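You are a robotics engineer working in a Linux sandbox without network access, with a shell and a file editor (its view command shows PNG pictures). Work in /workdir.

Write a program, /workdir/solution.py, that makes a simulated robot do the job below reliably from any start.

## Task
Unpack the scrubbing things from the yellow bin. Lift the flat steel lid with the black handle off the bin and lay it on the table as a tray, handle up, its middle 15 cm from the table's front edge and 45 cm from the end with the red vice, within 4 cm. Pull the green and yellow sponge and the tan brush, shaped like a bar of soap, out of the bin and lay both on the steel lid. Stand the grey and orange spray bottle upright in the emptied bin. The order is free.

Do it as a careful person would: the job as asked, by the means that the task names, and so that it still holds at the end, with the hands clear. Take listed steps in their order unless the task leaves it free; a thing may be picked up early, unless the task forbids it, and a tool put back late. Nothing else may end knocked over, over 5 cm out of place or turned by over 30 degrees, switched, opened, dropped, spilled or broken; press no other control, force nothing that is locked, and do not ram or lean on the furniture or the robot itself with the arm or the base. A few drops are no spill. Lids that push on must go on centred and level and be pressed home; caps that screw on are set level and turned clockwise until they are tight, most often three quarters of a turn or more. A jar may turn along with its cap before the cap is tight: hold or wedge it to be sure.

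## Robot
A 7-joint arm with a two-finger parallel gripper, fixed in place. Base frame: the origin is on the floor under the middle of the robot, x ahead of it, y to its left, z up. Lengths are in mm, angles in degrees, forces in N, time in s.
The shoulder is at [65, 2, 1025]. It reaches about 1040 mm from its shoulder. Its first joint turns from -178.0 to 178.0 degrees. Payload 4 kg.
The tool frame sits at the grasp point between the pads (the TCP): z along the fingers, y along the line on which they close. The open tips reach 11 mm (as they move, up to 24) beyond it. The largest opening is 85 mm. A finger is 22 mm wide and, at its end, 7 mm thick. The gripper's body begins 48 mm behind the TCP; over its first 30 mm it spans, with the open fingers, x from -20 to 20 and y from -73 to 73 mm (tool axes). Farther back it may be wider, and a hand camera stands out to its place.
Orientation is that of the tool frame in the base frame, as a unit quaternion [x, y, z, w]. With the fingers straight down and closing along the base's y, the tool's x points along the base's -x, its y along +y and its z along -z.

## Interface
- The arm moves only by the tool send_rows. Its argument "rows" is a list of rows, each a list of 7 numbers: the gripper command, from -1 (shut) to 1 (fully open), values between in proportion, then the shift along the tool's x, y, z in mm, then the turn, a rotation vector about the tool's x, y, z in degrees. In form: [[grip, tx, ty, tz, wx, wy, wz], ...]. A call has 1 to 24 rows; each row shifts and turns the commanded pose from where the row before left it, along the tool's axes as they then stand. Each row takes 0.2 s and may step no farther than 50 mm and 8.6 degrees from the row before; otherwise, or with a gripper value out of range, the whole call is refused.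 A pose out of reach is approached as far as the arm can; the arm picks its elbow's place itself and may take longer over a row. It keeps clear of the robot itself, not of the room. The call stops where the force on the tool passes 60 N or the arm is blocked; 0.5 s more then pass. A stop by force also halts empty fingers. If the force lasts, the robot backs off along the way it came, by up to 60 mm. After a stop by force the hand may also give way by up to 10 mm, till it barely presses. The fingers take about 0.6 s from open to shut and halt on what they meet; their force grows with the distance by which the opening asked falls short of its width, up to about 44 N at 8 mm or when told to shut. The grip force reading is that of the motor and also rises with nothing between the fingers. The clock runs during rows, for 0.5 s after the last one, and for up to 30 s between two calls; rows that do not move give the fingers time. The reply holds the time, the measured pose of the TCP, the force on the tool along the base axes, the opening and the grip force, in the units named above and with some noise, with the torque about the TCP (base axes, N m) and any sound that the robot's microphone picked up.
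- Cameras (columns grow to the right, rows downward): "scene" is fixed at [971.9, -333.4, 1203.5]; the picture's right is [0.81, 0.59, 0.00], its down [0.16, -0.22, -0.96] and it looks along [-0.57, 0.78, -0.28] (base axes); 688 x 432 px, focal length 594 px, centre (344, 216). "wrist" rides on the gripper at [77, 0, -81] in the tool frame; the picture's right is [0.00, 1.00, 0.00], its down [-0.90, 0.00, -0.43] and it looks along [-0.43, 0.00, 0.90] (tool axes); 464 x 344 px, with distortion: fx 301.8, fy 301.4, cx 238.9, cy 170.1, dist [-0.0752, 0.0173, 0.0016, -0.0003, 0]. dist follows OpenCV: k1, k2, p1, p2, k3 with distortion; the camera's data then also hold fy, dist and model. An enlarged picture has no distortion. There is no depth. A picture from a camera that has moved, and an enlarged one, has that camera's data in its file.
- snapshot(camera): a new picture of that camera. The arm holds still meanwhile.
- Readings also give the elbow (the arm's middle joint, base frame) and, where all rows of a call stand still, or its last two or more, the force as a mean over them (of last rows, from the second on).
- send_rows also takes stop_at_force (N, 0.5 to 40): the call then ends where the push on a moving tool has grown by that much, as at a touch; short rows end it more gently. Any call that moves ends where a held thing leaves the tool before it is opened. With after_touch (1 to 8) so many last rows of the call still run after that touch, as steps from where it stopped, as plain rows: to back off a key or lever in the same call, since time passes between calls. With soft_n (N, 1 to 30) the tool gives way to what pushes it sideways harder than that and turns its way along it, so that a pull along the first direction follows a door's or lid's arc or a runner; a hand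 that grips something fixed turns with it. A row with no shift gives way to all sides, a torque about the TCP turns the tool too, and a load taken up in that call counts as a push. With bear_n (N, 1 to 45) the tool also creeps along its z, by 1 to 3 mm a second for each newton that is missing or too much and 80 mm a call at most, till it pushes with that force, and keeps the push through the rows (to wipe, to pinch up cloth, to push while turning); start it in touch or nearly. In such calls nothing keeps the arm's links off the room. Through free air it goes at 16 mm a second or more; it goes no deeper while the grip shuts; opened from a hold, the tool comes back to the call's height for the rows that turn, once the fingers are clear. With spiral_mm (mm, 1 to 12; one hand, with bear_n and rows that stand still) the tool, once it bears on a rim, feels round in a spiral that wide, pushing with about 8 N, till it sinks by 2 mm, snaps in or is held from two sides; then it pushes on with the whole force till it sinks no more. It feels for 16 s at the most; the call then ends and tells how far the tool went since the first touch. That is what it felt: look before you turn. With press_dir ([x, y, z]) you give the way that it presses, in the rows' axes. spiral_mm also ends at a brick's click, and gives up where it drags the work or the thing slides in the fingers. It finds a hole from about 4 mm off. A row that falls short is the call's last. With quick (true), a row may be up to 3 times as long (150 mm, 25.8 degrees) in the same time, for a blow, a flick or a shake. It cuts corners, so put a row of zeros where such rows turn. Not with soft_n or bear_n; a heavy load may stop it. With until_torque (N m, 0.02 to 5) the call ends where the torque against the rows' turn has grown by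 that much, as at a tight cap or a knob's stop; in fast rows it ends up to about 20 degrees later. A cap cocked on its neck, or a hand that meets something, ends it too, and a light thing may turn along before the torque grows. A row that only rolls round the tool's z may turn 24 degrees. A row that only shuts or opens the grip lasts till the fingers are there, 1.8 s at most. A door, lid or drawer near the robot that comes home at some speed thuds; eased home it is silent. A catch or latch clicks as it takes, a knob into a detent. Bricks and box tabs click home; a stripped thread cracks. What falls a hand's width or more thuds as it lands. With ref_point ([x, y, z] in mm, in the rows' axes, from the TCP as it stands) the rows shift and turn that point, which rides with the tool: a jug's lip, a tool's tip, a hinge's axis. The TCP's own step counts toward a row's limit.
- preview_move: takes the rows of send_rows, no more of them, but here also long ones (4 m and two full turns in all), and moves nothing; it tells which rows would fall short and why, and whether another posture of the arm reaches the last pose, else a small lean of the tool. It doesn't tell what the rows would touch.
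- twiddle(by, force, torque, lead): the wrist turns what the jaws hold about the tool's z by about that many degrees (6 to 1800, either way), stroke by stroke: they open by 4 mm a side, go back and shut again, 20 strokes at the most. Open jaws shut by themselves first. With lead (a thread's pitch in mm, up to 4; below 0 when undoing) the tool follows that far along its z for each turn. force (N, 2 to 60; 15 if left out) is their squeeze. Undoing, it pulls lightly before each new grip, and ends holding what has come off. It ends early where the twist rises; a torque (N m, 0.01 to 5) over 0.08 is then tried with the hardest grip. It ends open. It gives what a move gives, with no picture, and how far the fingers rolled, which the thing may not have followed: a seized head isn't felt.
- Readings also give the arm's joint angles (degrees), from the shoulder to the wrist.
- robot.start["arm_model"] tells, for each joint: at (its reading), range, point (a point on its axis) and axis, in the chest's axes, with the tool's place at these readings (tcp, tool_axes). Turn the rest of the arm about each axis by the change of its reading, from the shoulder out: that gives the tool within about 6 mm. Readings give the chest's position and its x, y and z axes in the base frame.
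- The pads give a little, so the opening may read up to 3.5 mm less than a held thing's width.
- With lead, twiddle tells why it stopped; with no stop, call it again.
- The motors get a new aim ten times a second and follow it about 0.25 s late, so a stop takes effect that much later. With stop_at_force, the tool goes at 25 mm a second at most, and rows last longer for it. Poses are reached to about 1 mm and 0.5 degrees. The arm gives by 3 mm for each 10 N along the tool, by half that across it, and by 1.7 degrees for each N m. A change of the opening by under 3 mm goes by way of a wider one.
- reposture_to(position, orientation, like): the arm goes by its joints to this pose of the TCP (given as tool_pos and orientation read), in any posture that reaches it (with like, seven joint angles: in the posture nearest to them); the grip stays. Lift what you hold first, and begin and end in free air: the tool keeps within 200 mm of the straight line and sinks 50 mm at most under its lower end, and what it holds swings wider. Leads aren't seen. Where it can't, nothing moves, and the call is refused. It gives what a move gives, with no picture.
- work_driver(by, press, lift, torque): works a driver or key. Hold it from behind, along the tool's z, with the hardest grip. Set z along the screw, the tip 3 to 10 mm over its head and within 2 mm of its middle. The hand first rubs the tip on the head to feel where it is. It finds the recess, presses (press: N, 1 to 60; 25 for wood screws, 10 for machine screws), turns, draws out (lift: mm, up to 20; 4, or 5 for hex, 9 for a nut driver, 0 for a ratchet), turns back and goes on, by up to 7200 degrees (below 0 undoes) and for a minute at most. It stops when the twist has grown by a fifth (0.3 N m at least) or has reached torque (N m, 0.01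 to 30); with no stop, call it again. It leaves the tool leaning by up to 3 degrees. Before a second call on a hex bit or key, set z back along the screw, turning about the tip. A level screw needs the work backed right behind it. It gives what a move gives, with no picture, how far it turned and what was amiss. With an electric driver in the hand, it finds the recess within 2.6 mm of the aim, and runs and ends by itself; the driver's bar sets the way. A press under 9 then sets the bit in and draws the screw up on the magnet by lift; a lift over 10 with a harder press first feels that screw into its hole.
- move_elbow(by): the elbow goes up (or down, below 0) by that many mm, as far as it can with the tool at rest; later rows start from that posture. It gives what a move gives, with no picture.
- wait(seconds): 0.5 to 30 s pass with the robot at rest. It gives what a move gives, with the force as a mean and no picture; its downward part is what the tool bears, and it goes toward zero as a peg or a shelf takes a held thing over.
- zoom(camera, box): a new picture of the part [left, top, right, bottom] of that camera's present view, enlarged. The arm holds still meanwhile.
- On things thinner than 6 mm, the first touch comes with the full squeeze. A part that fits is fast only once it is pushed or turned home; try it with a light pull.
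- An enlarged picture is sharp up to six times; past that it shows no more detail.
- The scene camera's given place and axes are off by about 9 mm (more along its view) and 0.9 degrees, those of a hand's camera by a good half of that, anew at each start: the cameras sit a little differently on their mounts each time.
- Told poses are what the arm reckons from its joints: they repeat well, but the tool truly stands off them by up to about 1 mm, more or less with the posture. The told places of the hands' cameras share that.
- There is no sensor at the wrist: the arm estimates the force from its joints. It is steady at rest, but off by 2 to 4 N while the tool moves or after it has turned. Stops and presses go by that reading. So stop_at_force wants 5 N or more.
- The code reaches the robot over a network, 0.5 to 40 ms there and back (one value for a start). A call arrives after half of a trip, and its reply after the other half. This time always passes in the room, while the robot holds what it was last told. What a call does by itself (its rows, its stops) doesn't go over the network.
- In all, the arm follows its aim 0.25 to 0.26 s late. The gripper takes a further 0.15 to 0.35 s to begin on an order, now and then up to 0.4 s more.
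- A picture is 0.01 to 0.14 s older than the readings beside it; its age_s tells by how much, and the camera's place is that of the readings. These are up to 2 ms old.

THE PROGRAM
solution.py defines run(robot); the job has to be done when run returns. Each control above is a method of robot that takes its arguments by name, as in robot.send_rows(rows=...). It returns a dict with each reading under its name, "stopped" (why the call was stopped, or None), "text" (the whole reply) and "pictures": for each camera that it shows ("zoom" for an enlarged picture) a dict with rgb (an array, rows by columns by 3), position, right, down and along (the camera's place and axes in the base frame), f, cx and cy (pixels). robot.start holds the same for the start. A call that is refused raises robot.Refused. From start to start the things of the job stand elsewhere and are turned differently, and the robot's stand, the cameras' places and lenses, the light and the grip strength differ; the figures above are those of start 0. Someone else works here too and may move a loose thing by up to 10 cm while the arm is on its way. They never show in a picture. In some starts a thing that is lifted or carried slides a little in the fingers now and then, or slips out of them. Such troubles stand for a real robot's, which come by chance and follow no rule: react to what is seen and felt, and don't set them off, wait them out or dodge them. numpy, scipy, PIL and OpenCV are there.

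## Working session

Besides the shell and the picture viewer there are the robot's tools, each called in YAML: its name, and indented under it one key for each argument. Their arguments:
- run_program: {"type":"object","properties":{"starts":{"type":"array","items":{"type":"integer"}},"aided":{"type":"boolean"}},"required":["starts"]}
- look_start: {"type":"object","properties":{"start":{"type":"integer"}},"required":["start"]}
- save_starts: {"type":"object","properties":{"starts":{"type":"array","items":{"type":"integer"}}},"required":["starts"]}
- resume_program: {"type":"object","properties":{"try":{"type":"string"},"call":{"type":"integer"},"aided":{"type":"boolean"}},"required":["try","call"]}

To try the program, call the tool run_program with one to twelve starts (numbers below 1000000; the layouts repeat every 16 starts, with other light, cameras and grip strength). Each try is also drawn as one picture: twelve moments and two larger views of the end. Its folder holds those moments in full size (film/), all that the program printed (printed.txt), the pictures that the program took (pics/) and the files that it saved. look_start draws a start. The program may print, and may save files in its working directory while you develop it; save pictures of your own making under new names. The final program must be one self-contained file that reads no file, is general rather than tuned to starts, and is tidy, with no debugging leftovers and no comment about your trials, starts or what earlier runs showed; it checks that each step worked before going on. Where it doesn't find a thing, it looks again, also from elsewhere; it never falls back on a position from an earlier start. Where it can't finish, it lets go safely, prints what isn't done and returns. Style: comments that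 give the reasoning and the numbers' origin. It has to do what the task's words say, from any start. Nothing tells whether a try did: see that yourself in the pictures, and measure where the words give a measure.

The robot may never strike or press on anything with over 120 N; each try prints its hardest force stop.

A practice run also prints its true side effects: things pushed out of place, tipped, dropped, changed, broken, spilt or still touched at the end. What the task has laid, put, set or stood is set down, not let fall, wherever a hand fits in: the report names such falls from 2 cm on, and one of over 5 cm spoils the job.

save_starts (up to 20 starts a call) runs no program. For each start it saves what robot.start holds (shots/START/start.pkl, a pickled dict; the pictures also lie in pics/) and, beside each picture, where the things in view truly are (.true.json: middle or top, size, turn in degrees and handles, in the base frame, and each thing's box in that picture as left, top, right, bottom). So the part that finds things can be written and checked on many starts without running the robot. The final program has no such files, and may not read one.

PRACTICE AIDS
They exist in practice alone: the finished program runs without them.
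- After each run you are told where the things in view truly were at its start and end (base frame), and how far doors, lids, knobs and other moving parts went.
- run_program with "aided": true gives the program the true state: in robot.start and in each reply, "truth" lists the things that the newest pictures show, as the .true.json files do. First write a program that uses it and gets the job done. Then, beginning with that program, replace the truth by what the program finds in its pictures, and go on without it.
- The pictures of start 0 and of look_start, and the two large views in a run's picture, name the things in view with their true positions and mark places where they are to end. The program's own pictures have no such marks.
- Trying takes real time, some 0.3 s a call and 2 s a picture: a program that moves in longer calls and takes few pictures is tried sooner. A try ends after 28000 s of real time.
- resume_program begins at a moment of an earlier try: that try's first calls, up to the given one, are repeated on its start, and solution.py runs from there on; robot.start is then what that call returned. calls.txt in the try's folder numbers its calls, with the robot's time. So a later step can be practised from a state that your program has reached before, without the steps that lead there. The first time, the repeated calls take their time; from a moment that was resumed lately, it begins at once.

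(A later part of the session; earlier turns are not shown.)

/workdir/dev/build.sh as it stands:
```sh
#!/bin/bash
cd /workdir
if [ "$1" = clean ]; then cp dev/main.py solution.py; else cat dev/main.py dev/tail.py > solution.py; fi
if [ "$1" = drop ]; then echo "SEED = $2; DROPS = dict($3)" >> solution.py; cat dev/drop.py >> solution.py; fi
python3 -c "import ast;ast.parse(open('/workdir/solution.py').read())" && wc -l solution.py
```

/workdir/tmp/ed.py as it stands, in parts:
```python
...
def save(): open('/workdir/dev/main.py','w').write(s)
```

View /workdir/tmp/m2015.png

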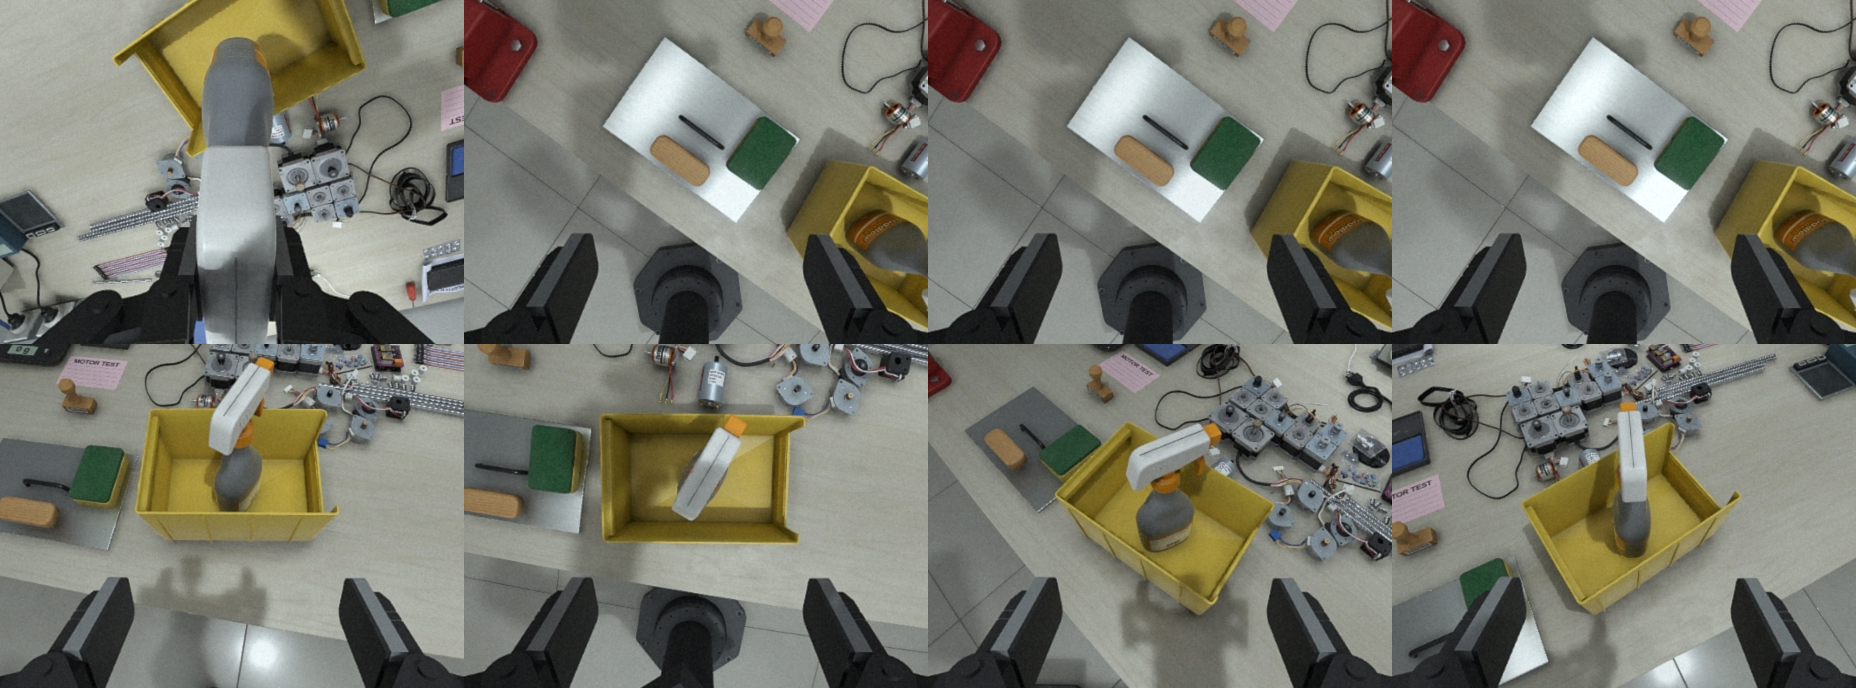

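run_program:
  starts: [2020,2021,2022,2023,31524,47701,58310,69927,71234,84563,90011,123456]

```text
start 2020: the program ran to its end; ended at 394 s after 157 calls; force stops 0; side effects: none; picture: runs/033_start2020/film.png
truly, at the start (base frame, mm): bath lid middle [512.0, 428.0, 901.0], turned -124.0 degrees; table front strip top [551.0, 340.0, 760.0], turned -45.0 degrees; sponge middle [479.0, 378.0, 780.0]; degreaser spray middle [711.0, 265.0, 872.0], turned -146.0 degrees; parts bin middle [504.0, 415.0, 822.0], turned -34.0 degrees; degreaser spray trigger middle [736.0, 282.0, 940.0], turned to -0.0 degrees (shut 0.0, open 20.0)
truly, at the end (base frame, mm): bath lid middle [268.0, 655.0, 776.0], turned -45.0 degrees; table front strip top [551.0, 340.0, 760.0], turned -45.0 degrees; sponge middle [348.0, 607.0, 782.0]; parts brush middle [231.0, 617.0, 783.0], turned -45.0 degrees; degreaser spray middle [507.0, 420.0, 876.0], turned -124.0 degrees; degreaser spray trigger middle [525.0, 446.0, 944.0], turned to -0.0 degrees (shut 0.0, open 20.0); parts bin middle [504.0, 415.0, 822.0], turned -34.0 degrees; phase wire middle [556.0, 600.0, 767.0]; phase wire middle [553.0, 603.0, 766.0]; phase wire middle [549.0, 606.0, 765.0]; brushed motor middle [604.0, 561.0, 779.0], turned 136.0 degrees
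truly, parts that move: degreaser spray trigger turns from 0 (shut) to 20 (open) degrees: -0 at the start, -0 to -0 on the way, -0 at the end; hollow-ended pulley turns from 0 (shut) to 360 (open) degrees: 0 at the start, 0 to 0 on the way, 0 at the end; pinion turns from 0 (shut) to 360 (open) degrees: -0 at the start, -0 to -0 on the way, -0 at the end; motor bell turns from 0 (shut) to 360 (open) degrees: 0.1 at the start, 0.1 to 0.1 on the way, 0.1 at the end; brass gear turns from 0 (shut) to 360 (open) degrees: 0 at the start, 0 to 0 on the way, 0 at the end; large flanged pulley turns from 0 (shut) to 360 (open) degrees: 0 at the start, 0 to 0 on the way, 0 at the end; vice jaw slides from 0 (shut) to 80 (open) mm: 0 at the start, 0 to 0 on the way, 0 at the end; pinion turns from 0 (shut) to 360 (open) degrees: -0 at the start, -0 to -0 on the way, -0 at the end
Done: the lid is on the table with the brush and the sponge on it, and the bottle stands in the bin.

start 2021: the program ran to its end; ended at 1045 s after 376 calls; force stops 0; side effects: none; picture: runs/033_start2021/film.png
truly, at the start (base frame, mm): bath lid middle [486.0, 358.0, 901.0], turned -41.0 degrees; sponge middle [531.0, 318.0, 780.0]; parts brush middle [456.0, 384.0, 781.0], turned -41.0 degrees; degreaser spray middle [799.0, 93.0, 872.0], turned 172.0 degrees
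truly, at the end (base frame, mm): bath lid middle [262.0, 658.0, 776.0], turned -45.0 degrees; sponge middle [333.0, 648.0, 782.0]; parts brush middle [223.0, 623.0, 784.0], turned 134.0 degrees; degreaser spray middle [510.0, 343.0, 876.0], turned 139.0 degrees; degreaser spray trigger middle [533.0, 323.0, 944.0], turned to -0.0 degrees (shut 0.0, open 20.0); parts bin middle [498.0, 350.0, 822.0], turned 49.0 degrees
truly, parts that move: degreaser spray trigger turns from 0 (shut) to 20 (open) degrees: -0 at the start, -0 to -0 on the way, -0 at the end; hollow-ended pulley turns from 0 (shut) to 360 (open) degrees: 0 at the start, 0 to 0 on the way, 0 at the end; pinion turns from 0 (shut) to 360 (open) degrees: -0 at the start, -0 to -0 on the way, -0 at the end; motor bell turns from 0 (shut) to 360 (open) degrees: 0.1 at the start, 0.1 to 0.1 on the way, 0.1 at the end; large flanged pulley turns from 0 (shut) to 360 (open) degrees: 0 at the start, 0 to 0 on the way, 0 at the end; vice jaw slides from 0 (shut) to 80 (open) mm: 0 at the start, 0 to 0 on the way, 0 at the end; pinion turns from 0 (shut) to 360 (open) degrees: -0 at the start, -0 to -0 on the way, -0 at the end; pinion turns from 0 (shut) to 360 (open) degrees: -0 at the start, -0 to -0 on the way, -0 at the end
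Looking again: the brush left the fingers.
Looking again: the brush left the fingers.
Looking again: the hand met something above the sponge.
Looking again: the hand met something above the sponge.
Done: the lid is on the table with the brush and the sponge on it, and the bottle stands in the bin.

start 2022: the program ran to its end; ended at 388 s after 155 calls; force stops 0; side effects: none; picture: runs/033_start2022/film.png
truly, at the start (base frame, mm): bath lid middle [334.0, 475.0, 901.0], turned -126.0 degrees; table front strip top [481.0, 340.0, 760.0], turned -45.0 degrees; degreaser spray middle [805.0, 131.0, 872.0], turned -162.0 degrees; degreaser spray trigger middle [834.0, 140.0, 940.0], turned to -0.0 degrees (shut 0.0, open 20.0)
truly, at the end (base frame, mm): bath lid middle [184.0, 665.0, 776.0], turned -45.0 degrees; table front strip top [481.0, 340.0, 760.0], turned -45.0 degrees; sponge middle [102.0, 712.0, 782.0]; parts brush middle [222.0, 702.0, 783.0], turned -45.0 degrees; degreaser spray middle [331.0, 470.0, 876.0], turned -127.0 degrees; degreaser spray trigger middle [349.0, 494.0, 944.0], turned to -0.0 degrees (shut 0.0, open 20.0); parts bin middle [325.0, 463.0, 822.0], turned -36.0 degrees
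truly, parts that move: degreaser spray trigger turns from 0 (shut) to 20 (open) degrees: -0 at the start, -0 to -0 on the way, -0 at the end; pinion turns from 0 (shut) to 360 (open) degrees: -0 at the start, -0 to -0 on the way, -0 at the end; motor bell turns from 0 (shut) to 360 (open) degrees: 0.1 at the start, 0.1 to 0.1 on the way, 0.1 at the end; hollow-ended pulley turns from 0 (shut) to 360 (open) degrees: 0 at the start, 0 to 0 on the way, 0 at the end; brass gear turns from 0 (shut) to 360 (open) degrees: 0 at the start, 0 to 0 on the way, 0 at the end; large flanged pulley turns from 0 (shut) to 360 (open) degrees: 0 at the start, 0 to 0 on the way, 0 at the end; vice jaw slides from 0 (shut) to 80 (open) mm: 0 at the start, 0 to 0 on the way, 0 at the end; tester power key slides from 0 (shut) to 2 (open) mm: -0 at the start, -0 to -0 on the way, -0 at the end
Done: the lid is on the table with the brush and the sponge on it, and the bottle stands in the bin.

start 2023: the program ran to its end; ended at 409 s after 159 calls; force stops 0; side effects: none; picture: runs/033_start2023/film.png
truly, at the start (base frame, mm): bath lid middle [365.0, 314.0, 901.0], turned 32.0 degrees; table front strip top [445.0, 304.0, 760.0], turned -45.0 degrees; sponge middle [416.0, 346.0, 780.0]; parts brush middle [331.0, 293.0, 781.0], turned 32.0 degrees; degreaser spray middle [628.0, 100.0, 872.0], turned 108.0 degrees; degreaser spray trigger middle [638.0, 71.0, 940.0], turned to -0.0 degrees (shut 0.0, open 20.0); parts bin middle [378.0, 322.0, 822.0], turned 122.0 degrees
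truly, at the end (base frame, mm): bath lid middle [158.0, 624.0, 776.0], turned 135.0 degrees; sponge middle [204.0, 543.0, 782.0]; parts brush middle [195.0, 662.0, 783.0], turned -46.0 degrees; degreaser spray middle [384.0, 316.0, 876.0], turned 122.0 degrees; motor bin top [378.0, 322.0, 764.0], turned 122.0 degrees; degreaser spray trigger middle [400.0, 290.0, 944.0], turned to -0.0 degrees (shut 0.0, open 20.0); parts bin middle [378.0, 322.0, 822.0], turned 122.0 degrees
truly, parts that move: degreaser spray trigger turns from 0 (shut) to 20 (open) degrees: -0 at the start, -0 to -0 on the way, -0 at the end; hollow-ended pulley turns from 0 (shut) to 360 (open) degrees: 0 at the start, 0 to 0 on the way, 0 at the end; pinion turns from 0 (shut) to 360 (open) degrees: -0 at the start, -0 to -0 on the way, -0 at the end; motor bell turns from 0 (shut) to 360 (open) degrees: 0.1 at the start, 0.1 to 0.1 on the way, 0.1 at the end; large flanged pulley turns from 0 (shut) to 360 (open) degrees: 0 at the start, 0 to 0 on the way, 0 at the end; vice jaw slides from 0 (shut) to 80 (open) mm: 0 at the start, 0 to 0 on the way, 0 at the end; parts scale tare button slides from 0 (shut) to 2 (open) mm: -0 at the start, -0 to -0 on the way, -0 at the end; pinion turns from 0 (shut) to 360 (open) degrees: -0 at the start, -0 to -0 on the way, -0 at the end
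Done: the lid is on the table with the brush and the sponge on it, and the bottle stands in the bin.

start 31524: the program ran to its end; ended at 485 s after 193 calls; force stops 0; side effects: none; picture: runs/033_start31524/film.png
truly, at the start (base frame, mm): bath lid middle [512.0, 428.0, 901.0], turned -124.0 degrees; table front strip top [551.0, 340.0, 760.0], turned -45.0 degrees; sponge middle [479.0, 378.0, 780.0]; degreaser spray middle [711.0, 265.0, 872.0], turned -146.0 degrees; parts bin middle [504.0, 415.0, 822.0], turned -34.0 degrees
truly, at the end (base frame, mm): bath lid middle [263.0, 658.0, 776.0], turned -45.0 degrees; table front strip top [551.0, 340.0, 760.0], turned -45.0 degrees; sponge middle [344.0, 614.0, 782.0]; parts brush middle [227.0, 623.0, 783.0], turned -45.0 degrees; degreaser spray middle [507.0, 424.0, 876.0], turned -124.0 degrees; degreaser spray trigger middle [524.0, 449.0, 944.0], turned to -0.0 degrees (shut 0.0, open 20.0); parts bin middle [504.0, 415.0, 822.0], turned -34.0 degrees; phase wire middle [556.0, 600.0, 767.0]; phase wire middle [553.0, 603.0, 766.0]; phase wire middle [549.0, 606.0, 765.0]; brushed motor middle [604.0, 561.0, 779.0], turned 136.0 degrees
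truly, parts that move: degreaser spray trigger turns from 0 (shut) to 20 (open) degrees: -0 at the start, -0 to -0 on the way, -0 at the end; hollow-ended pulley turns from 0 (shut) to 360 (open) degrees: 0 at the start, 0 to 0 on the way, 0 at the end; brass gear turns from 0 (shut) to 360 (open) degrees: 0 at the start, 0 to 0 on the way, 0 at the end; motor bell turns from 0 (shut) to 360 (open) degrees: 0.1 at the start, 0.1 to 0.1 on the way, 0.1 at the end; large flanged pulley turns from 0 (shut) to 360 (open) degrees: 0 at the start, 0 to 0 on the way, 0 at the end; vice jaw slides from 0 (shut) to 80 (open) mm: 0 at the start, 0 to 0 on the way, 0 at the end; pinion turns from 0 (shut) to 360 (open) degrees: -0 at the start, -0 to -0 on the way, -0 at the end; pinion turns from 0 (shut) to 360 (open) degrees: -0 at the start, -0 to -0 on the way, -0 at the end
Looking again: the brush left the fingers.
Done: the lid is on the table with the brush and the sponge on it, and the bottle stands in the bin.

start 47701: the program ran to its end; ended at 497 s after 193 calls; force stops 0; side effects: none; picture: runs/033_start47701/film.png
truly, at the start (base frame, mm): bath lid middle [486.0, 358.0, 901.0], turned -41.0 degrees; sponge middle [531.0, 318.0, 780.0]; parts brush middle [456.0, 384.0, 781.0], turned -41.0 degrees; degreaser spray middle [799.0, 93.0, 872.0], turned 172.0 degrees
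truly, at the end (base frame, mm): bath lid middle [256.0, 659.0, 776.0], turned -45.0 degrees; sponge middle [336.0, 614.0, 782.0]; parts brush middle [220.0, 620.0, 783.0], turned -44.0 degrees; degreaser spray middle [507.0, 344.0, 876.0], turned 139.0 degrees; degreaser spray trigger middle [530.0, 324.0, 944.0], turned to -0.0 degrees (shut 0.0, open 20.0); parts bin middle [498.0, 348.0, 822.0], turned 49.0 degrees
truly, parts that move: hollow-ended pulley turns from 0 (shut) to 360 (open) degrees: 0 at the start, 0 to 0 on the way, 0 at the end; degreaser spray trigger turns from 0 (shut) to 20 (open) degrees: -0 at the start, -0 to -0 on the way, -0 at the end; pinion turns from 0 (shut) to 360 (open) degrees: -0 at the start, -0 to -0 on the way, -0 at the end; motor bell turns from 0 (shut) to 360 (open) degrees: 0.1 at the start, 0.1 to 0.1 on the way, 0.1 at the end; large flanged pulley turns from 0 (shut) to 360 (open) degrees: 0 at the start, 0 to 0 on the way, 0 at the end; vice jaw slides from 0 (shut) to 80 (open) mm: 0 at the start, 0 to 0 on the way, 0 at the end; brass gear turns from 0 (shut) to 360 (open) degrees: 0 at the start, 0 to 0 on the way, 0 at the end; vice screw bar turns from 0 (shut) to 200 (open) degrees: 0 at the start, 0 to 0 on the way, 0 at the end
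Looking again: the brush is no longer where it was seen.
Done: the lid is on the table with the brush and the sponge on it, and the bottle stands in the bin.

start 58310: the program ran to its end; ended at 404 s after 152 calls; force stops 0; side effects: none; picture: runs/033_start58310/film.png
truly, at the start (base frame, mm): bath lid middle [334.0, 475.0, 901.0], turned -126.0 degrees; table front strip top [481.0, 340.0, 760.0], turned -45.0 degrees; degreaser spray middle [805.0, 131.0, 872.0], turned -162.0 degrees; parts bin middle [325.0, 463.0, 822.0], turned -36.0 degrees
truly, at the end (base frame, mm): bath lid middle [186.0, 665.0, 776.0], turned -46.0 degrees; table front strip top [481.0, 340.0, 760.0], turned -45.0 degrees; sponge middle [108.0, 714.0, 782.0]; parts brush middle [221.0, 702.0, 783.0], turned -46.0 degrees; degreaser spray middle [329.0, 468.0, 876.0], turned -127.0 degrees; degreaser spray trigger middle [347.0, 492.0, 944.0], turned to -0.0 degrees (shut 0.0, open 20.0); parts bin middle [325.0, 463.0, 822.0], turned -36.0 degrees
truly, parts that move: motor bell turns from 0 (shut) to 360 (open) degrees: 0.1 at the start, 0.1 to 0.1 on the way, 0.1 at the end; hollow-ended pulley turns from 0 (shut) to 360 (open) degrees: 0 at the start, 0 to 0 on the way, 0 at the end; brass gear turns from 0 (shut) to 360 (open) degrees: 0 at the start, 0 to 0 on the way, 0 at the end; large flanged pulley turns from 0 (shut) to 360 (open) degrees: 0 at the start, 0 to 0 on the way, 0 at the end; vice jaw slides from 0 (shut) to 80 (open) mm: 0 at the start, 0 to 0 on the way, 0 at the end; degreaser spray trigger turns from 0 (shut) to 20 (open) degrees: -0 at the start, -0 to -0 on the way, -0 at the end; tester speed dial turns from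 0 (shut) to 120 (open) degrees: 0 at the start, 0 to 0 on the way, 0 at the end; tester power key slides from 0 (shut) to 2 (open) mm: -0 at the start, -0 to -0 on the way, -0 at the end
Done: the lid is on the table with the brush and the sponge on it, and the bottle stands in the bin.

start 69927: the program ran to its end; ended at 506 s after 194 calls; force stops 0; side effects: none; picture: runs/033_start69927/film.png
truly, at the start (base frame, mm): bath lid middle [365.0, 314.0, 901.0], turned 32.0 degrees; sponge middle [416.0, 346.0, 780.0]; parts brush middle [331.0, 293.0, 781.0], turned 32.0 degrees; degreaser spray middle [628.0, 100.0, 872.0], turned 108.0 degrees; parts bin middle [378.0, 322.0, 822.0], turned 122.0 degrees; degreaser spray trigger middle [638.0, 71.0, 940.0], turned to -0.0 degrees (shut 0.0, open 20.0)
truly, at the end (base frame, mm): bath lid middle [157.0, 624.0, 776.0], turned 135.0 degrees; sponge middle [202.0, 545.0, 782.0]; parts brush middle [192.0, 664.0, 783.0], turned -44.0 degrees; degreaser spray middle [384.0, 317.0, 876.0], turned 122.0 degrees; degreaser spray trigger middle [400.0, 291.0, 944.0], turned to -0.0 degrees (shut 0.0, open 20.0); parts bin middle [378.0, 322.0, 822.0], turned 122.0 degrees
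truly, parts that move: degreaser spray trigger turns from 0 (shut) to 20 (open) degrees: -0 at the start, -0 to -0 on the way, -0 at the end; hollow-ended pulley turns from 0 (shut) to 360 (open) degrees: 0 at the start, 0 to 0 on the way, 0 at the end; pinion turns from 0 (shut) to 360 (open) degrees: -0 at the start, -0 to -0 on the way, -0 at the end; motor bell turns from 0 (shut) to 360 (open) degrees: 0.1 at the start, 0.1 to 0.1 on the way, 0.1 at the end; large flanged pulley turns from 0 (shut) to 360 (open) degrees: 0 at the start, 0 to 0 on the way, 0 at the end; vice jaw slides from 0 (shut) to 80 (open) mm: 0 at the start, 0 to 0 on the way, 0 at the end; brass gear turns from 0 (shut) to 360 (open) degrees: 0 at the start, 0 to 0 on the way, 0 at the end; vice screw bar turns from 0 (shut) to 200 (open) degrees: 0 at the start, 0 to 0 on the way, 0 at the end
Looking again: the lid left the fingers.
Done: the lid is on the table with the brush and the sponge on it, and the bottle stands in the bin.

start 71234: the program ran to its end; ended at 478 s after 189 calls; force stops 0; side effects: none; picture: runs/033_start71234/film.png
truly, at the start (base frame, mm): bath lid middle [459.0, 362.0, 901.0], turned -139.0 degrees; sponge middle [414.0, 322.0, 780.0]; degreaser spray middle [596.0, 273.0, 872.0], turned -175.0 degrees; parts bin middle [447.0, 352.0, 822.0], turned -49.0 degrees
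truly, at the end (base frame, mm): bath lid middle [192.0, 656.0, 776.0], turned -45.0 degrees; sponge middle [273.0, 613.0, 782.0]; parts brush middle [156.0, 619.0, 783.0], turned -45.0 degrees; degreaser spray middle [452.0, 358.0, 876.0], turned -139.0 degrees; degreaser spray trigger middle [475.0, 378.0, 944.0], turned to -0.0 degrees (shut 0.0, open 20.0); parts bin middle [447.0, 352.0, 822.0], turned -49.0 degrees
truly, parts that move: degreaser spray trigger turns from 0 (shut) to 20 (open) degrees: -0 at the start, -0 to -0 on the way, -0 at the end; hollow-ended pulley turns from 0 (shut) to 360 (open) degrees: 0 at the start, 0 to 0 on the way, 0 at the end; pinion turns from 0 (shut) to 360 (open) degrees: -0 at the start, -0 to -0 on the way, -0 at the end; pinion turns from 0 (shut) to 360 (open) degrees: -0 at the start, -0 to -0 on the way, -0 at the end; pinion turns from 0 (shut) to 360 (open) degrees: -0 at the start, -0 to -0 on the way, -0 at the end; pinion turns from 0 (shut) to 360 (open) degrees: -0 at the start, -0 to -0 on the way, -0 at the end; brass gear turns from 0 (shut) to 360 (open) degrees: 0 at the start, 0 to 0 on the way, 0 at the end; motor bell turns from 0 (shut) to 360 (open) degrees: 0.1 at the start, 0.1 to 0.1 on the way, 0.1 at the end
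Looking again: the brush left the fingers.
Done: the lid is on the table with the brush and the sponge on it, and the bottle stands in the bin.

start 84563: the program ran to its end; ended at 1194 s after 352 calls; force stops 0; side effects: spray tipped; idler was pushed out of place; end block was pushed out of place; picture: runs/033_start84563/film.png
truly, at the start (base frame, mm): bath lid middle [535.0, 384.0, 901.0], turned 137.0 degrees; table front strip top [516.0, 304.0, 760.0], turned -45.0 degrees; sponge middle [491.0, 425.0, 780.0]; parts brush middle [564.0, 357.0, 781.0], turned 137.0 degrees; degreaser spray middle [751.0, 57.0, 872.0], turned -135.0 degrees
truly, at the end (base frame, mm): bath lid middle [231.0, 618.0, 776.0], turned 135.0 degrees; table front strip top [516.0, 304.0, 760.0], turned -45.0 degrees; parts brush middle [266.0, 655.0, 783.0], turned -44.0 degrees; degreaser spray middle [790.0, 372.0, 786.0], turned -31.0 degrees; motor bin top [524.0, 394.0, 764.0], turned -133.0 degrees; end-stop lever middle [830.0, 366.0, 802.0], turned to 0.0 degrees (shut 0.0, open 8.0); pinion middle [723.0, 399.0, 790.0], turned to -0.0 degrees (shut 0.0, open 360.0); pinion middle [765.0, 425.0, 784.0], turned to 0.0 degrees (shut 0.0, open 360.0); brass-pinion round stepper motor middle [721.0, 400.0, 771.0], turned -101.0 degrees; end-stop block middle [839.0, 371.0, 785.0], turned -55.0 degrees; degreaser spray trigger middle [798.0, 446.0, 785.0], turned to -0.0 degrees (shut 0.0, open 20.0); hollow-ended pulley middle [664.0, 451.0, 790.0], turned to 0.0 degrees (shut 0.0, open 360.0); black-faced round stepper motor middle [762.0, 426.0, 768.0], turned -115.0 degrees; end-stop lead middle [796.0, 421.0, 771.0]; motor lead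 middle [679.0, 405.0, 766.0]; motor lead middle [752.0, 469.0, 779.0]
truly, parts that move: degreaser spray trigger turns from 0 (shut) to 20 (open) degrees: -0 at the start, -0 to -0 on the way, -0 at the end; hollow-ended pulley turns from 0 (shut) to 360 (open) degrees: 0 at the start, 0 to 0 on the way, 0 at the end; pinion turns from 0 (shut) to 360 (open) degrees: -0 at the start, -0 to -0 on the way, -0 at the end; pinion turns from 0 (shut) to 360 (open) degrees: -0 at the start, -0 to -0 on the way, -0 at the end; pinion turns from 0 (shut) to 360 (open) degrees: -0 at the start, -0 to -0 on the way, -0 at the end; brass gear turns from 0 (shut) to 360 (open) degrees: 0 at the start, 0 to 0 on the way, 0 at the end; pinion turns from 0 (shut) to 360 (open) degrees: -0 at the start, -0 to -0 on the way, -0 at the end; motor bell turns from 0 (shut) to 360 (open) degrees: 0.1 at the start, 0.1 to 0.1 on the way, 0.1 at the end
Looking again: the bottle left the fingers.
Looking again: there is no way to stand the bottle up.
Looking again: there is no way to stand the bottle up.
Looking again: there is no way to stand the bottle up.
Looking again: there is no way to stand the bottle up.
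Looking again: there is no way to stand the bottle up.
Looking again: there is no way to stand the bottle up.
Looking again: there is no way to stand the bottle up.
Not in place, or not seen to be: bottle.

start 90011: the program ran to its end; ended at 414 s after 157 calls; force stops 0; side effects: none; picture: runs/033_start90011/film.png
truly, at the start (base frame, mm): bath lid middle [434.0, 280.0, 901.0], turned 142.0 degrees; sponge middle [386.0, 317.0, 780.0]; parts brush middle [466.0, 256.0, 781.0], turned 142.0 degrees; degreaser spray middle [663.0, 159.0, 872.0], turned -53.0 degrees; parts bin middle [422.0, 289.0, 822.0], turned -128.0 degrees; degreaser spray trigger middle [645.0, 184.0, 940.0], turned to -0.0 degrees (shut 0.0, open 20.0); hollow-ended pulley middle [558.0, 486.0, 790.0], turned to 0.0 degrees (shut 0.0, open 360.0); five-way motor plug middle [550.0, 457.0, 764.0], turned 32.0 degrees; brushed motor middle [462.0, 561.0, 779.0], turned 136.0 degrees; motor lead middle [573.0, 440.0, 766.0]; ferrite-lead round stepper motor middle [559.0, 487.0, 770.0], turned -46.0 degrees; pinion middle [617.0, 435.0, 790.0], turned to -0.0 degrees (shut 0.0, open 360.0); phase wire middle [415.0, 600.0, 767.0]; phase wire middle [412.0, 603.0, 766.0]; phase wire middle [408.0, 606.0, 765.0]; brass-pinion round stepper motor middle [615.0, 435.0, 771.0], turned -101.0 degrees
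truly, at the end (base frame, mm): bath lid middle [123.0, 656.0, 776.0], turned 134.0 degrees; table front strip top [410.0, 340.0, 760.0], turned -45.0 degrees; sponge middle [44.0, 704.0, 782.0]; parts brush middle [163.0, 688.0, 783.0], turned -46.0 degrees; degreaser spray middle [416.0, 294.0, 876.0], turned -38.0 degrees; motor bin top [422.0, 289.0, 764.0], turned -128.0 degrees; degreaser spray trigger middle [392.0, 313.0, 944.0], turned to -0.0 degrees (shut 0.0, open 20.0); parts bin middle [422.0, 289.0, 822.0], turned -128.0 degrees
truly, parts that move: degreaser spray trigger turns from 0 (shut) to 20 (open) degrees: -0 at the start, -0 to -0 on the way, -0 at the end; hollow-ended pulley turns from 0 (shut) to 360 (open) degrees: 0 at the start, 0 to 0 on the way, 0 at the end; pinion turns from 0 (shut) to 360 (open) degrees: -0 at the start, -0 to -0 on the way, -0 at the end; pinion turns from 0 (shut) to 360 (open) degrees: -0 at the start, -0 to -0 on the way, -0 at the end; pinion turns from 0 (shut) to 360 (open) degrees: -0 at the start, -0 to -0 on the way, -0 at the end; pinion turns from 0 (shut) to 360 (open) degrees: -0 at the start, -0 to -0 on the way, -0 at the end; motor bell turns from 0 (shut) to 360 (open) degrees: 0.1 at the start, 0.1 to 0.1 on the way, 0.1 at the end; large flanged pulley turns from 0 (shut) to 360 (open) degrees: 0 at the start, 0 to 0 on the way, 0 at the end
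Done: the lid is on the table with the brush and the sponge on it, and the bottle stands in the bin.

start 123456: the program ran to its end; ended at 410 s after 158 calls; force stops 0; side effects: none; picture: runs/033_start123456/film.png
truly, at the start (base frame, mm): bath lid middle [469.0, 413.0, 901.0], turned -56.0 degrees; sponge middle [503.0, 363.0, 780.0]; parts brush middle [447.0, 446.0, 781.0], turned -56.0 degrees; degreaser spray middle [779.0, 207.0, 872.0], turned 163.0 degrees
truly, at the end (base frame, mm): bath lid middle [228.0, 690.0, 776.0], turned 135.0 degrees; sponge middle [300.0, 677.0, 782.0]; degreaser spray middle [487.0, 405.0, 876.0], turned -146.0 degrees; degreaser spray trigger middle [513.0, 422.0, 944.0], turned to -0.0 degrees (shut 0.0, open 20.0); parts bin middle [478.0, 400.0, 822.0], turned 34.0 degrees
truly, parts that move: degreaser spray trigger turns from 0 (shut) to 20 (open) degrees: -0 at the start, -0 to -0 on the way, -0 at the end; hollow-ended pulley turns from 0 (shut) to 360 (open) degrees: 0 at the start, 0 to 0 on the way, 0 at the end; pinion turns from 0 (shut) to 360 (open) degrees: -0 at the start, -0 to -0 on the way, -0 at the end; motor bell turns from 0 (shut) to 360 (open) degrees: 0.1 at the start, 0.1 to 0.1 on the way, 0.1 at the end; large flanged pulley turns from 0 (shut) to 360 (open) degrees: 0 at the start, 0 to 0 on the way, 0 at the end; vice jaw slides from 0 (shut) to 80 (open) mm: 0 at the start, 0 to 0 on the way, 0 at the end; tester power key slides from 0 (shut) to 2 (open) mm: -0 at the start, -0 to -0 on the way, -0 at the end; pinion turns from 0 (shut) to 360 (open) degrees: -0 at the start, -0 to -0 on the way, -0 at the end
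Done: the lid is on the table with the brush and the sponge on it, and the bottle stands in the bin.
```

View /workdir/runs/033_start84563/film.png

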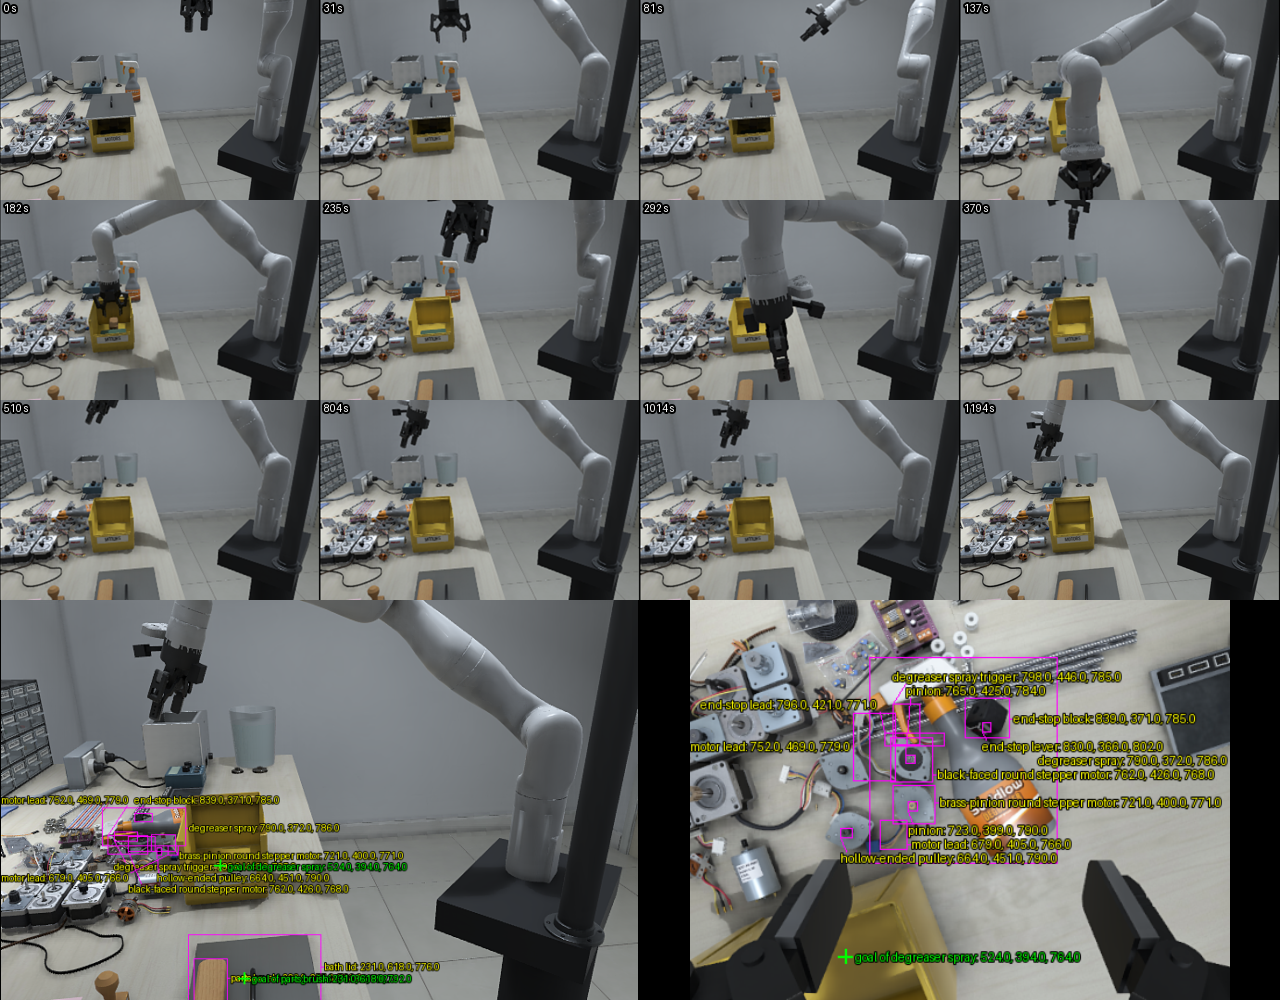

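View /workdir/runs/033_start2021/film.png

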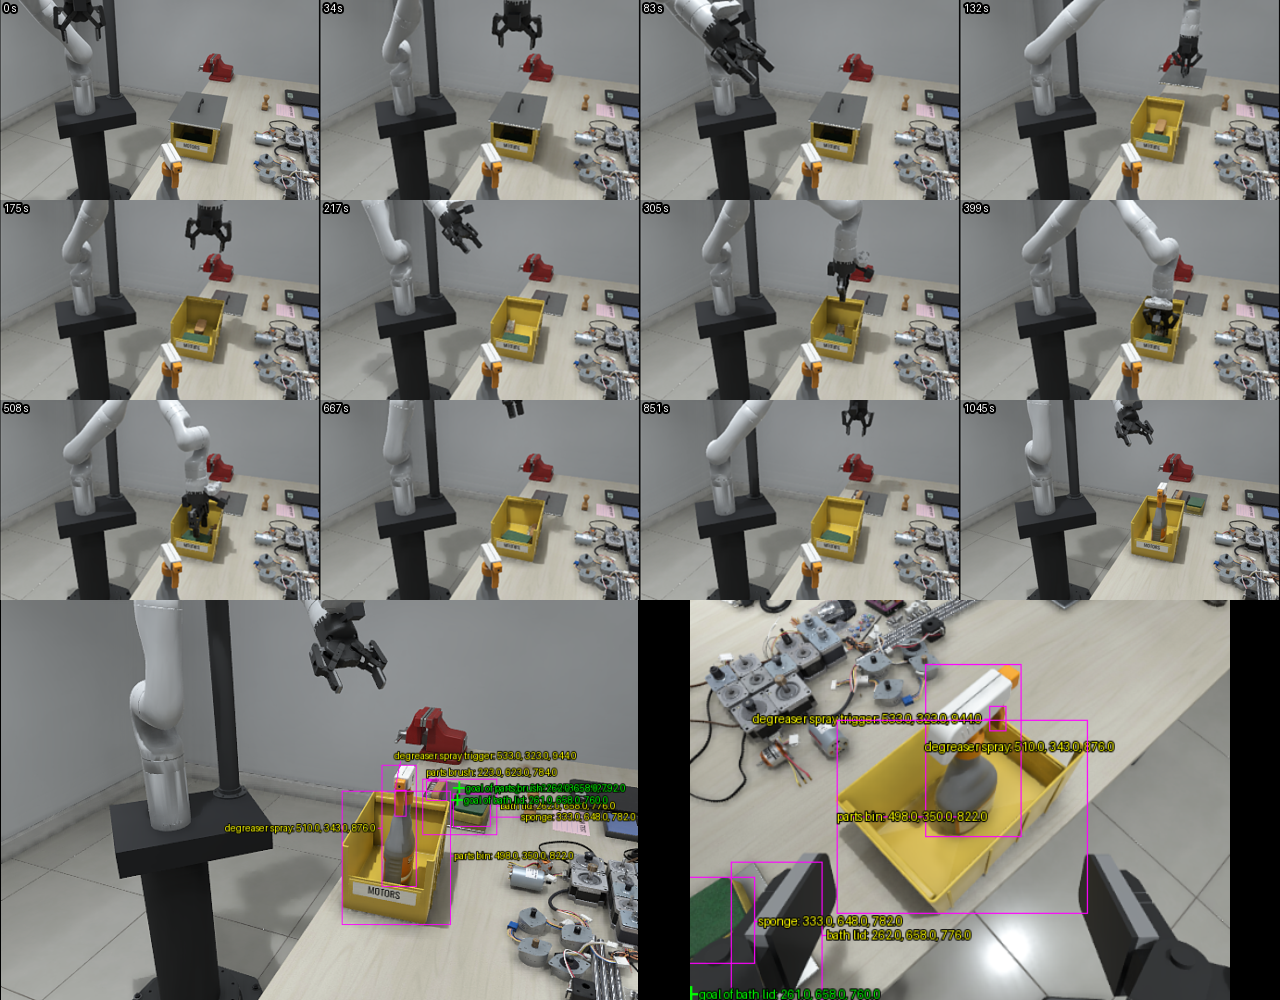

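```bash
cd /workdir && python3 - <<'EOF'
import glob, numpy as np
from PIL import Image
ims=[]
for s in (123456,2021,47701,69927):
    f=sorted(glob.glob(f'runs/033_start{s}/pics/*_wrist.png'), key=lambda f:int(f.split('/')[-1].split('_')[0]))[-5]
    ims.append(np.array(Image.open(f).convert('RGB')))
Image.fromarray(np.hstack(ims)).save('tmp/m033.png')
EOF
sed -n 118,150p runs/033_start84563/calls.txt | tr '\n' ';'
```

```text
118 313.6 s send_rows;119 313.6 s snapshot;120 316.0 s send_rows;121 316.0 s snapshot;122 321.3 s send_rows;123 321.3 s snapshot;124 331.9 s reposture_to;125 332.9 s send_rows;126 332.9 s snapshot;127 345.7 s reposture_to;128 347.8 s send_rows;129 349.4 s send_rows;130 349.4 s snapshot;131 350.4 s send_rows;132 350.4 s snapshot;133 353.0 s send_rows;134 354.7 s send_rows;135 355.8 s send_rows;136 357.8 s send_rows;137 363.4 s send_rows;138 365.7 s send_rows;139 368.0 s send_rows;140 369.9 s send_rows;141 370.6 s send_rows;142 373.3 s reposture_to;143 376.7 s send_rows;144 378.3 s send_rows;145 378.3 s snapshot;146 383.6 s snapshot;147 384.7 s snapshot;148 388.8 s send_rows;149 388.8 s snapshot;150 391.1 s send_rows;
```

View /workdir/tmp/m033.png

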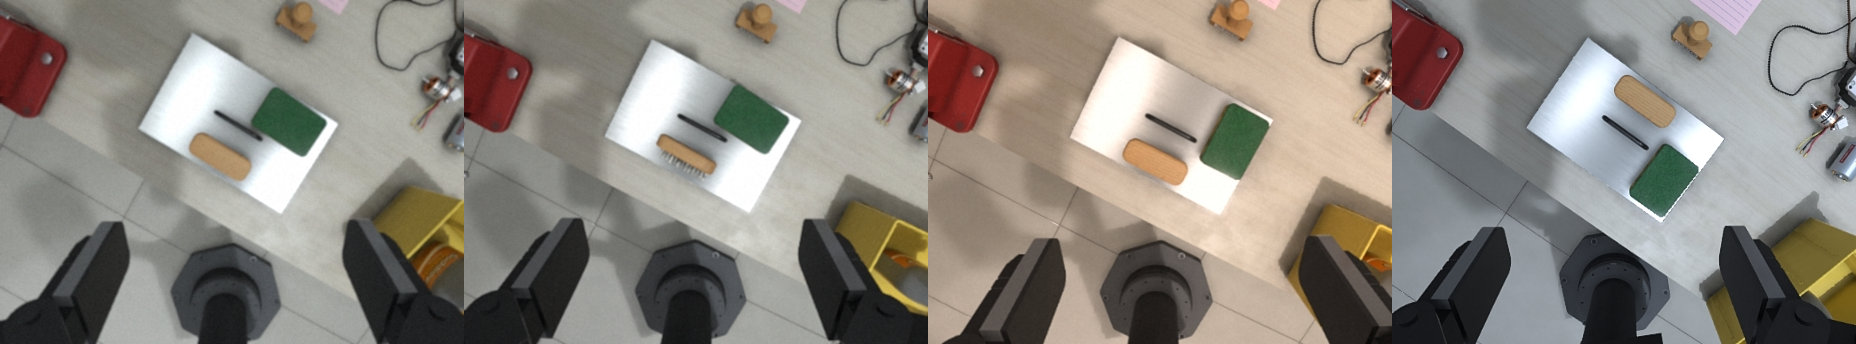

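```bash
cd /workdir && cp solution.py dev/final_033.py && dev/build.sh
```

```text
1556 solution.py
```

run_program:
  starts: [2021,31524,71234]
  aided: true

```text
start 2021: the program ran to its end; ended at 403 s after 156 calls; force stops 0; side effects: none; picture: runs/034_start2021/film.png
truly, at the start (base frame, mm): bath lid middle [486.0, 358.0, 901.0], turned -41.0 degrees; sponge middle [531.0, 318.0, 780.0]; parts brush middle [456.0, 384.0, 781.0], turned -41.0 degrees; degreaser spray middle [799.0, 93.0, 872.0], turned 172.0 degrees
truly, at the end (base frame, mm): bath lid middle [259.0, 663.0, 776.0], turned -45.0 degrees; sponge middle [340.0, 618.0, 782.0]; parts brush middle [224.0, 628.0, 783.0], turned -45.0 degrees; degreaser spray middle [506.0, 345.0, 876.0], turned 139.0 degrees; motor bin top [498.0, 348.0, 764.0], turned 49.0 degrees; degreaser spray trigger middle [529.0, 325.0, 944.0], turned to -0.0 degrees (shut 0.0, open 20.0); parts bin middle [498.0, 348.0, 822.0], turned 49.0 degrees
truly, parts that move: degreaser spray trigger turns from 0 (shut) to 20 (open) degrees: -0 at the start, -0 to -0 on the way, -0 at the end; hollow-ended pulley turns from 0 (shut) to 360 (open) degrees: 0 at the start, 0 to 0 on the way, 0 at the end; pinion turns from 0 (shut) to 360 (open) degrees: -0 at the start, -0 to -0 on the way, -0 at the end; motor bell turns from 0 (shut) to 360 (open) degrees: 0.1 at the start, 0.1 to 0.1 on the way, 0.1 at the end; large flanged pulley turns from 0 (shut) to 360 (open) degrees: 0 at the start, 0 to 0 on the way, 0 at the end; vice jaw slides from 0 (shut) to 80 (open) mm: 0 at the start, 0 to 0 on the way, 0 at the end; vice screw bar turns from 0 (shut) to 200 (open) degrees: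 0 at the start, 0 to 0 on the way, 0 at the end; tester power key slides from 0 (shut) to 2 (open) mm: -0 at the start, -0 to -0 on the way, -0 at the end
Done: the lid is on the table with the brush and the sponge on it, and the bottle stands in the bin.
GOAL [257.9 664.4] true [261. 658.]

start 31524: the program ran to its end; ended at 385 s after 156 calls; force stops 0; side effects: none; picture: runs/034_start31524/film.png
truly, at the start (base frame, mm): bath lid middle [512.0, 428.0, 901.0], turned -124.0 degrees; table front strip top [551.0, 340.0, 760.0], turned -45.0 degrees; sponge middle [479.0, 378.0, 780.0]; degreaser spray middle [711.0, 265.0, 872.0], turned -146.0 degrees; parts bin middle [504.0, 415.0, 822.0], turned -34.0 degrees
truly, at the end (base frame, mm): bath lid middle [260.0, 662.0, 776.0], turned -45.0 degrees; table front strip top [551.0, 340.0, 760.0], turned -45.0 degrees; sponge middle [341.0, 617.0, 782.0]; parts brush middle [224.0, 626.0, 783.0], turned -45.0 degrees; degreaser spray middle [509.0, 425.0, 876.0], turned -124.0 degrees; degreaser spray trigger middle [526.0, 451.0, 944.0], turned to -0.0 degrees (shut 0.0, open 20.0); parts bin middle [504.0, 415.0, 822.0], turned -34.0 degrees; phase wire middle [556.0, 600.0, 767.0]; phase wire middle [553.0, 603.0, 766.0]; phase wire middle [549.0, 606.0, 765.0]; brushed motor middle [604.0, 561.0, 779.0], turned 136.0 degrees
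truly, parts that move: degreaser spray trigger turns from 0 (shut) to 20 (open) degrees: -0 at the start, -0 to -0 on the way, -0 at the end; hollow-ended pulley turns from 0 (shut) to 360 (open) degrees: 0 at the start, 0 to 0 on the way, 0 at the end; brass gear turns from 0 (shut) to 360 (open) degrees: 0 at the start, 0 to 0 on the way, 0 at the end; motor bell turns from 0 (shut) to 360 (open) degrees: 0.1 at the start, 0.1 to 0.1 on the way, 0.1 at the end; large flanged pulley turns from 0 (shut) to 360 (open) degrees: 0 at the start, 0 to 0 on the way, 0 at the end; vice jaw slides from 0 (shut) to 80 (open) mm: 0 at the start, 0 to 0 on the way, 0 at the end; pinion turns from 0 (shut) to 360 (open) degrees: -0 at the start, -0 to -0 on the way, -0 at the end; pinion turns from 0 (shut) to 360 (open) degrees: -0 at the start, -0 to -0 on the way, -0 at the end
Done: the lid is on the table with the brush and the sponge on it, and the bottle stands in the bin.
GOAL [260.1 663.4] true [261. 658.]

start 71234: the program ran to its end; ended at 380 s after 151 calls; force stops 0; side effects: none; picture: runs/034_start71234/film.png
truly, at the start (base frame, mm): bath lid middle [459.0, 362.0, 901.0], turned -139.0 degrees; sponge middle [414.0, 322.0, 780.0]; degreaser spray middle [596.0, 273.0, 872.0], turned -175.0 degrees; parts bin middle [447.0, 352.0, 822.0], turned -49.0 degrees
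truly, at the end (base frame, mm): bath lid middle [191.0, 655.0, 776.0], turned -44.0 degrees; sponge middle [238.0, 576.0, 782.0]; parts brush middle [227.0, 692.0, 783.0], turned -44.0 degrees; degreaser spray middle [454.0, 356.0, 876.0], turned -138.0 degrees; degreaser spray trigger middle [477.0, 377.0, 944.0], turned to -0.0 degrees (shut 0.0, open 20.0); parts bin middle [447.0, 352.0, 822.0], turned -49.0 degrees
truly, parts that move: degreaser spray trigger turns from 0 (shut) to 20 (open) degrees: -0 at the start, -0 to -0 on the way, -0 at the end; hollow-ended pulley turns from 0 (shut) to 360 (open) degrees: 0 at the start, 0 to 0 on the way, 0 at the end; pinion turns from 0 (shut) to 360 (open) degrees: -0 at the start, -0 to -0 on the way, -0 at the end; pinion turns from 0 (shut) to 360 (open) degrees: -0 at the start, -0 to -0 on the way, -0 at the end; pinion turns from 0 (shut) to 360 (open) degrees: -0 at the start, -0 to -0 on the way, -0 at the end; pinion turns from 0 (shut) to 360 (open) degrees: -0 at the start, -0 to -0 on the way, -0 at the end; brass gear turns from 0 (shut) to 360 (open) degrees: 0 at the start, 0 to 0 on the way, 0 at the end; motor bell turns from 0 (shut) to 360 (open) degrees: 0.1 at the start, 0.1 to 0.1 on the way, 0.1 at the end
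Done: the lid is on the table with the brush and the sponge on it, and the bottle stands in the bin.
GOAL [191.3 655. ] true [191. 658.]
```

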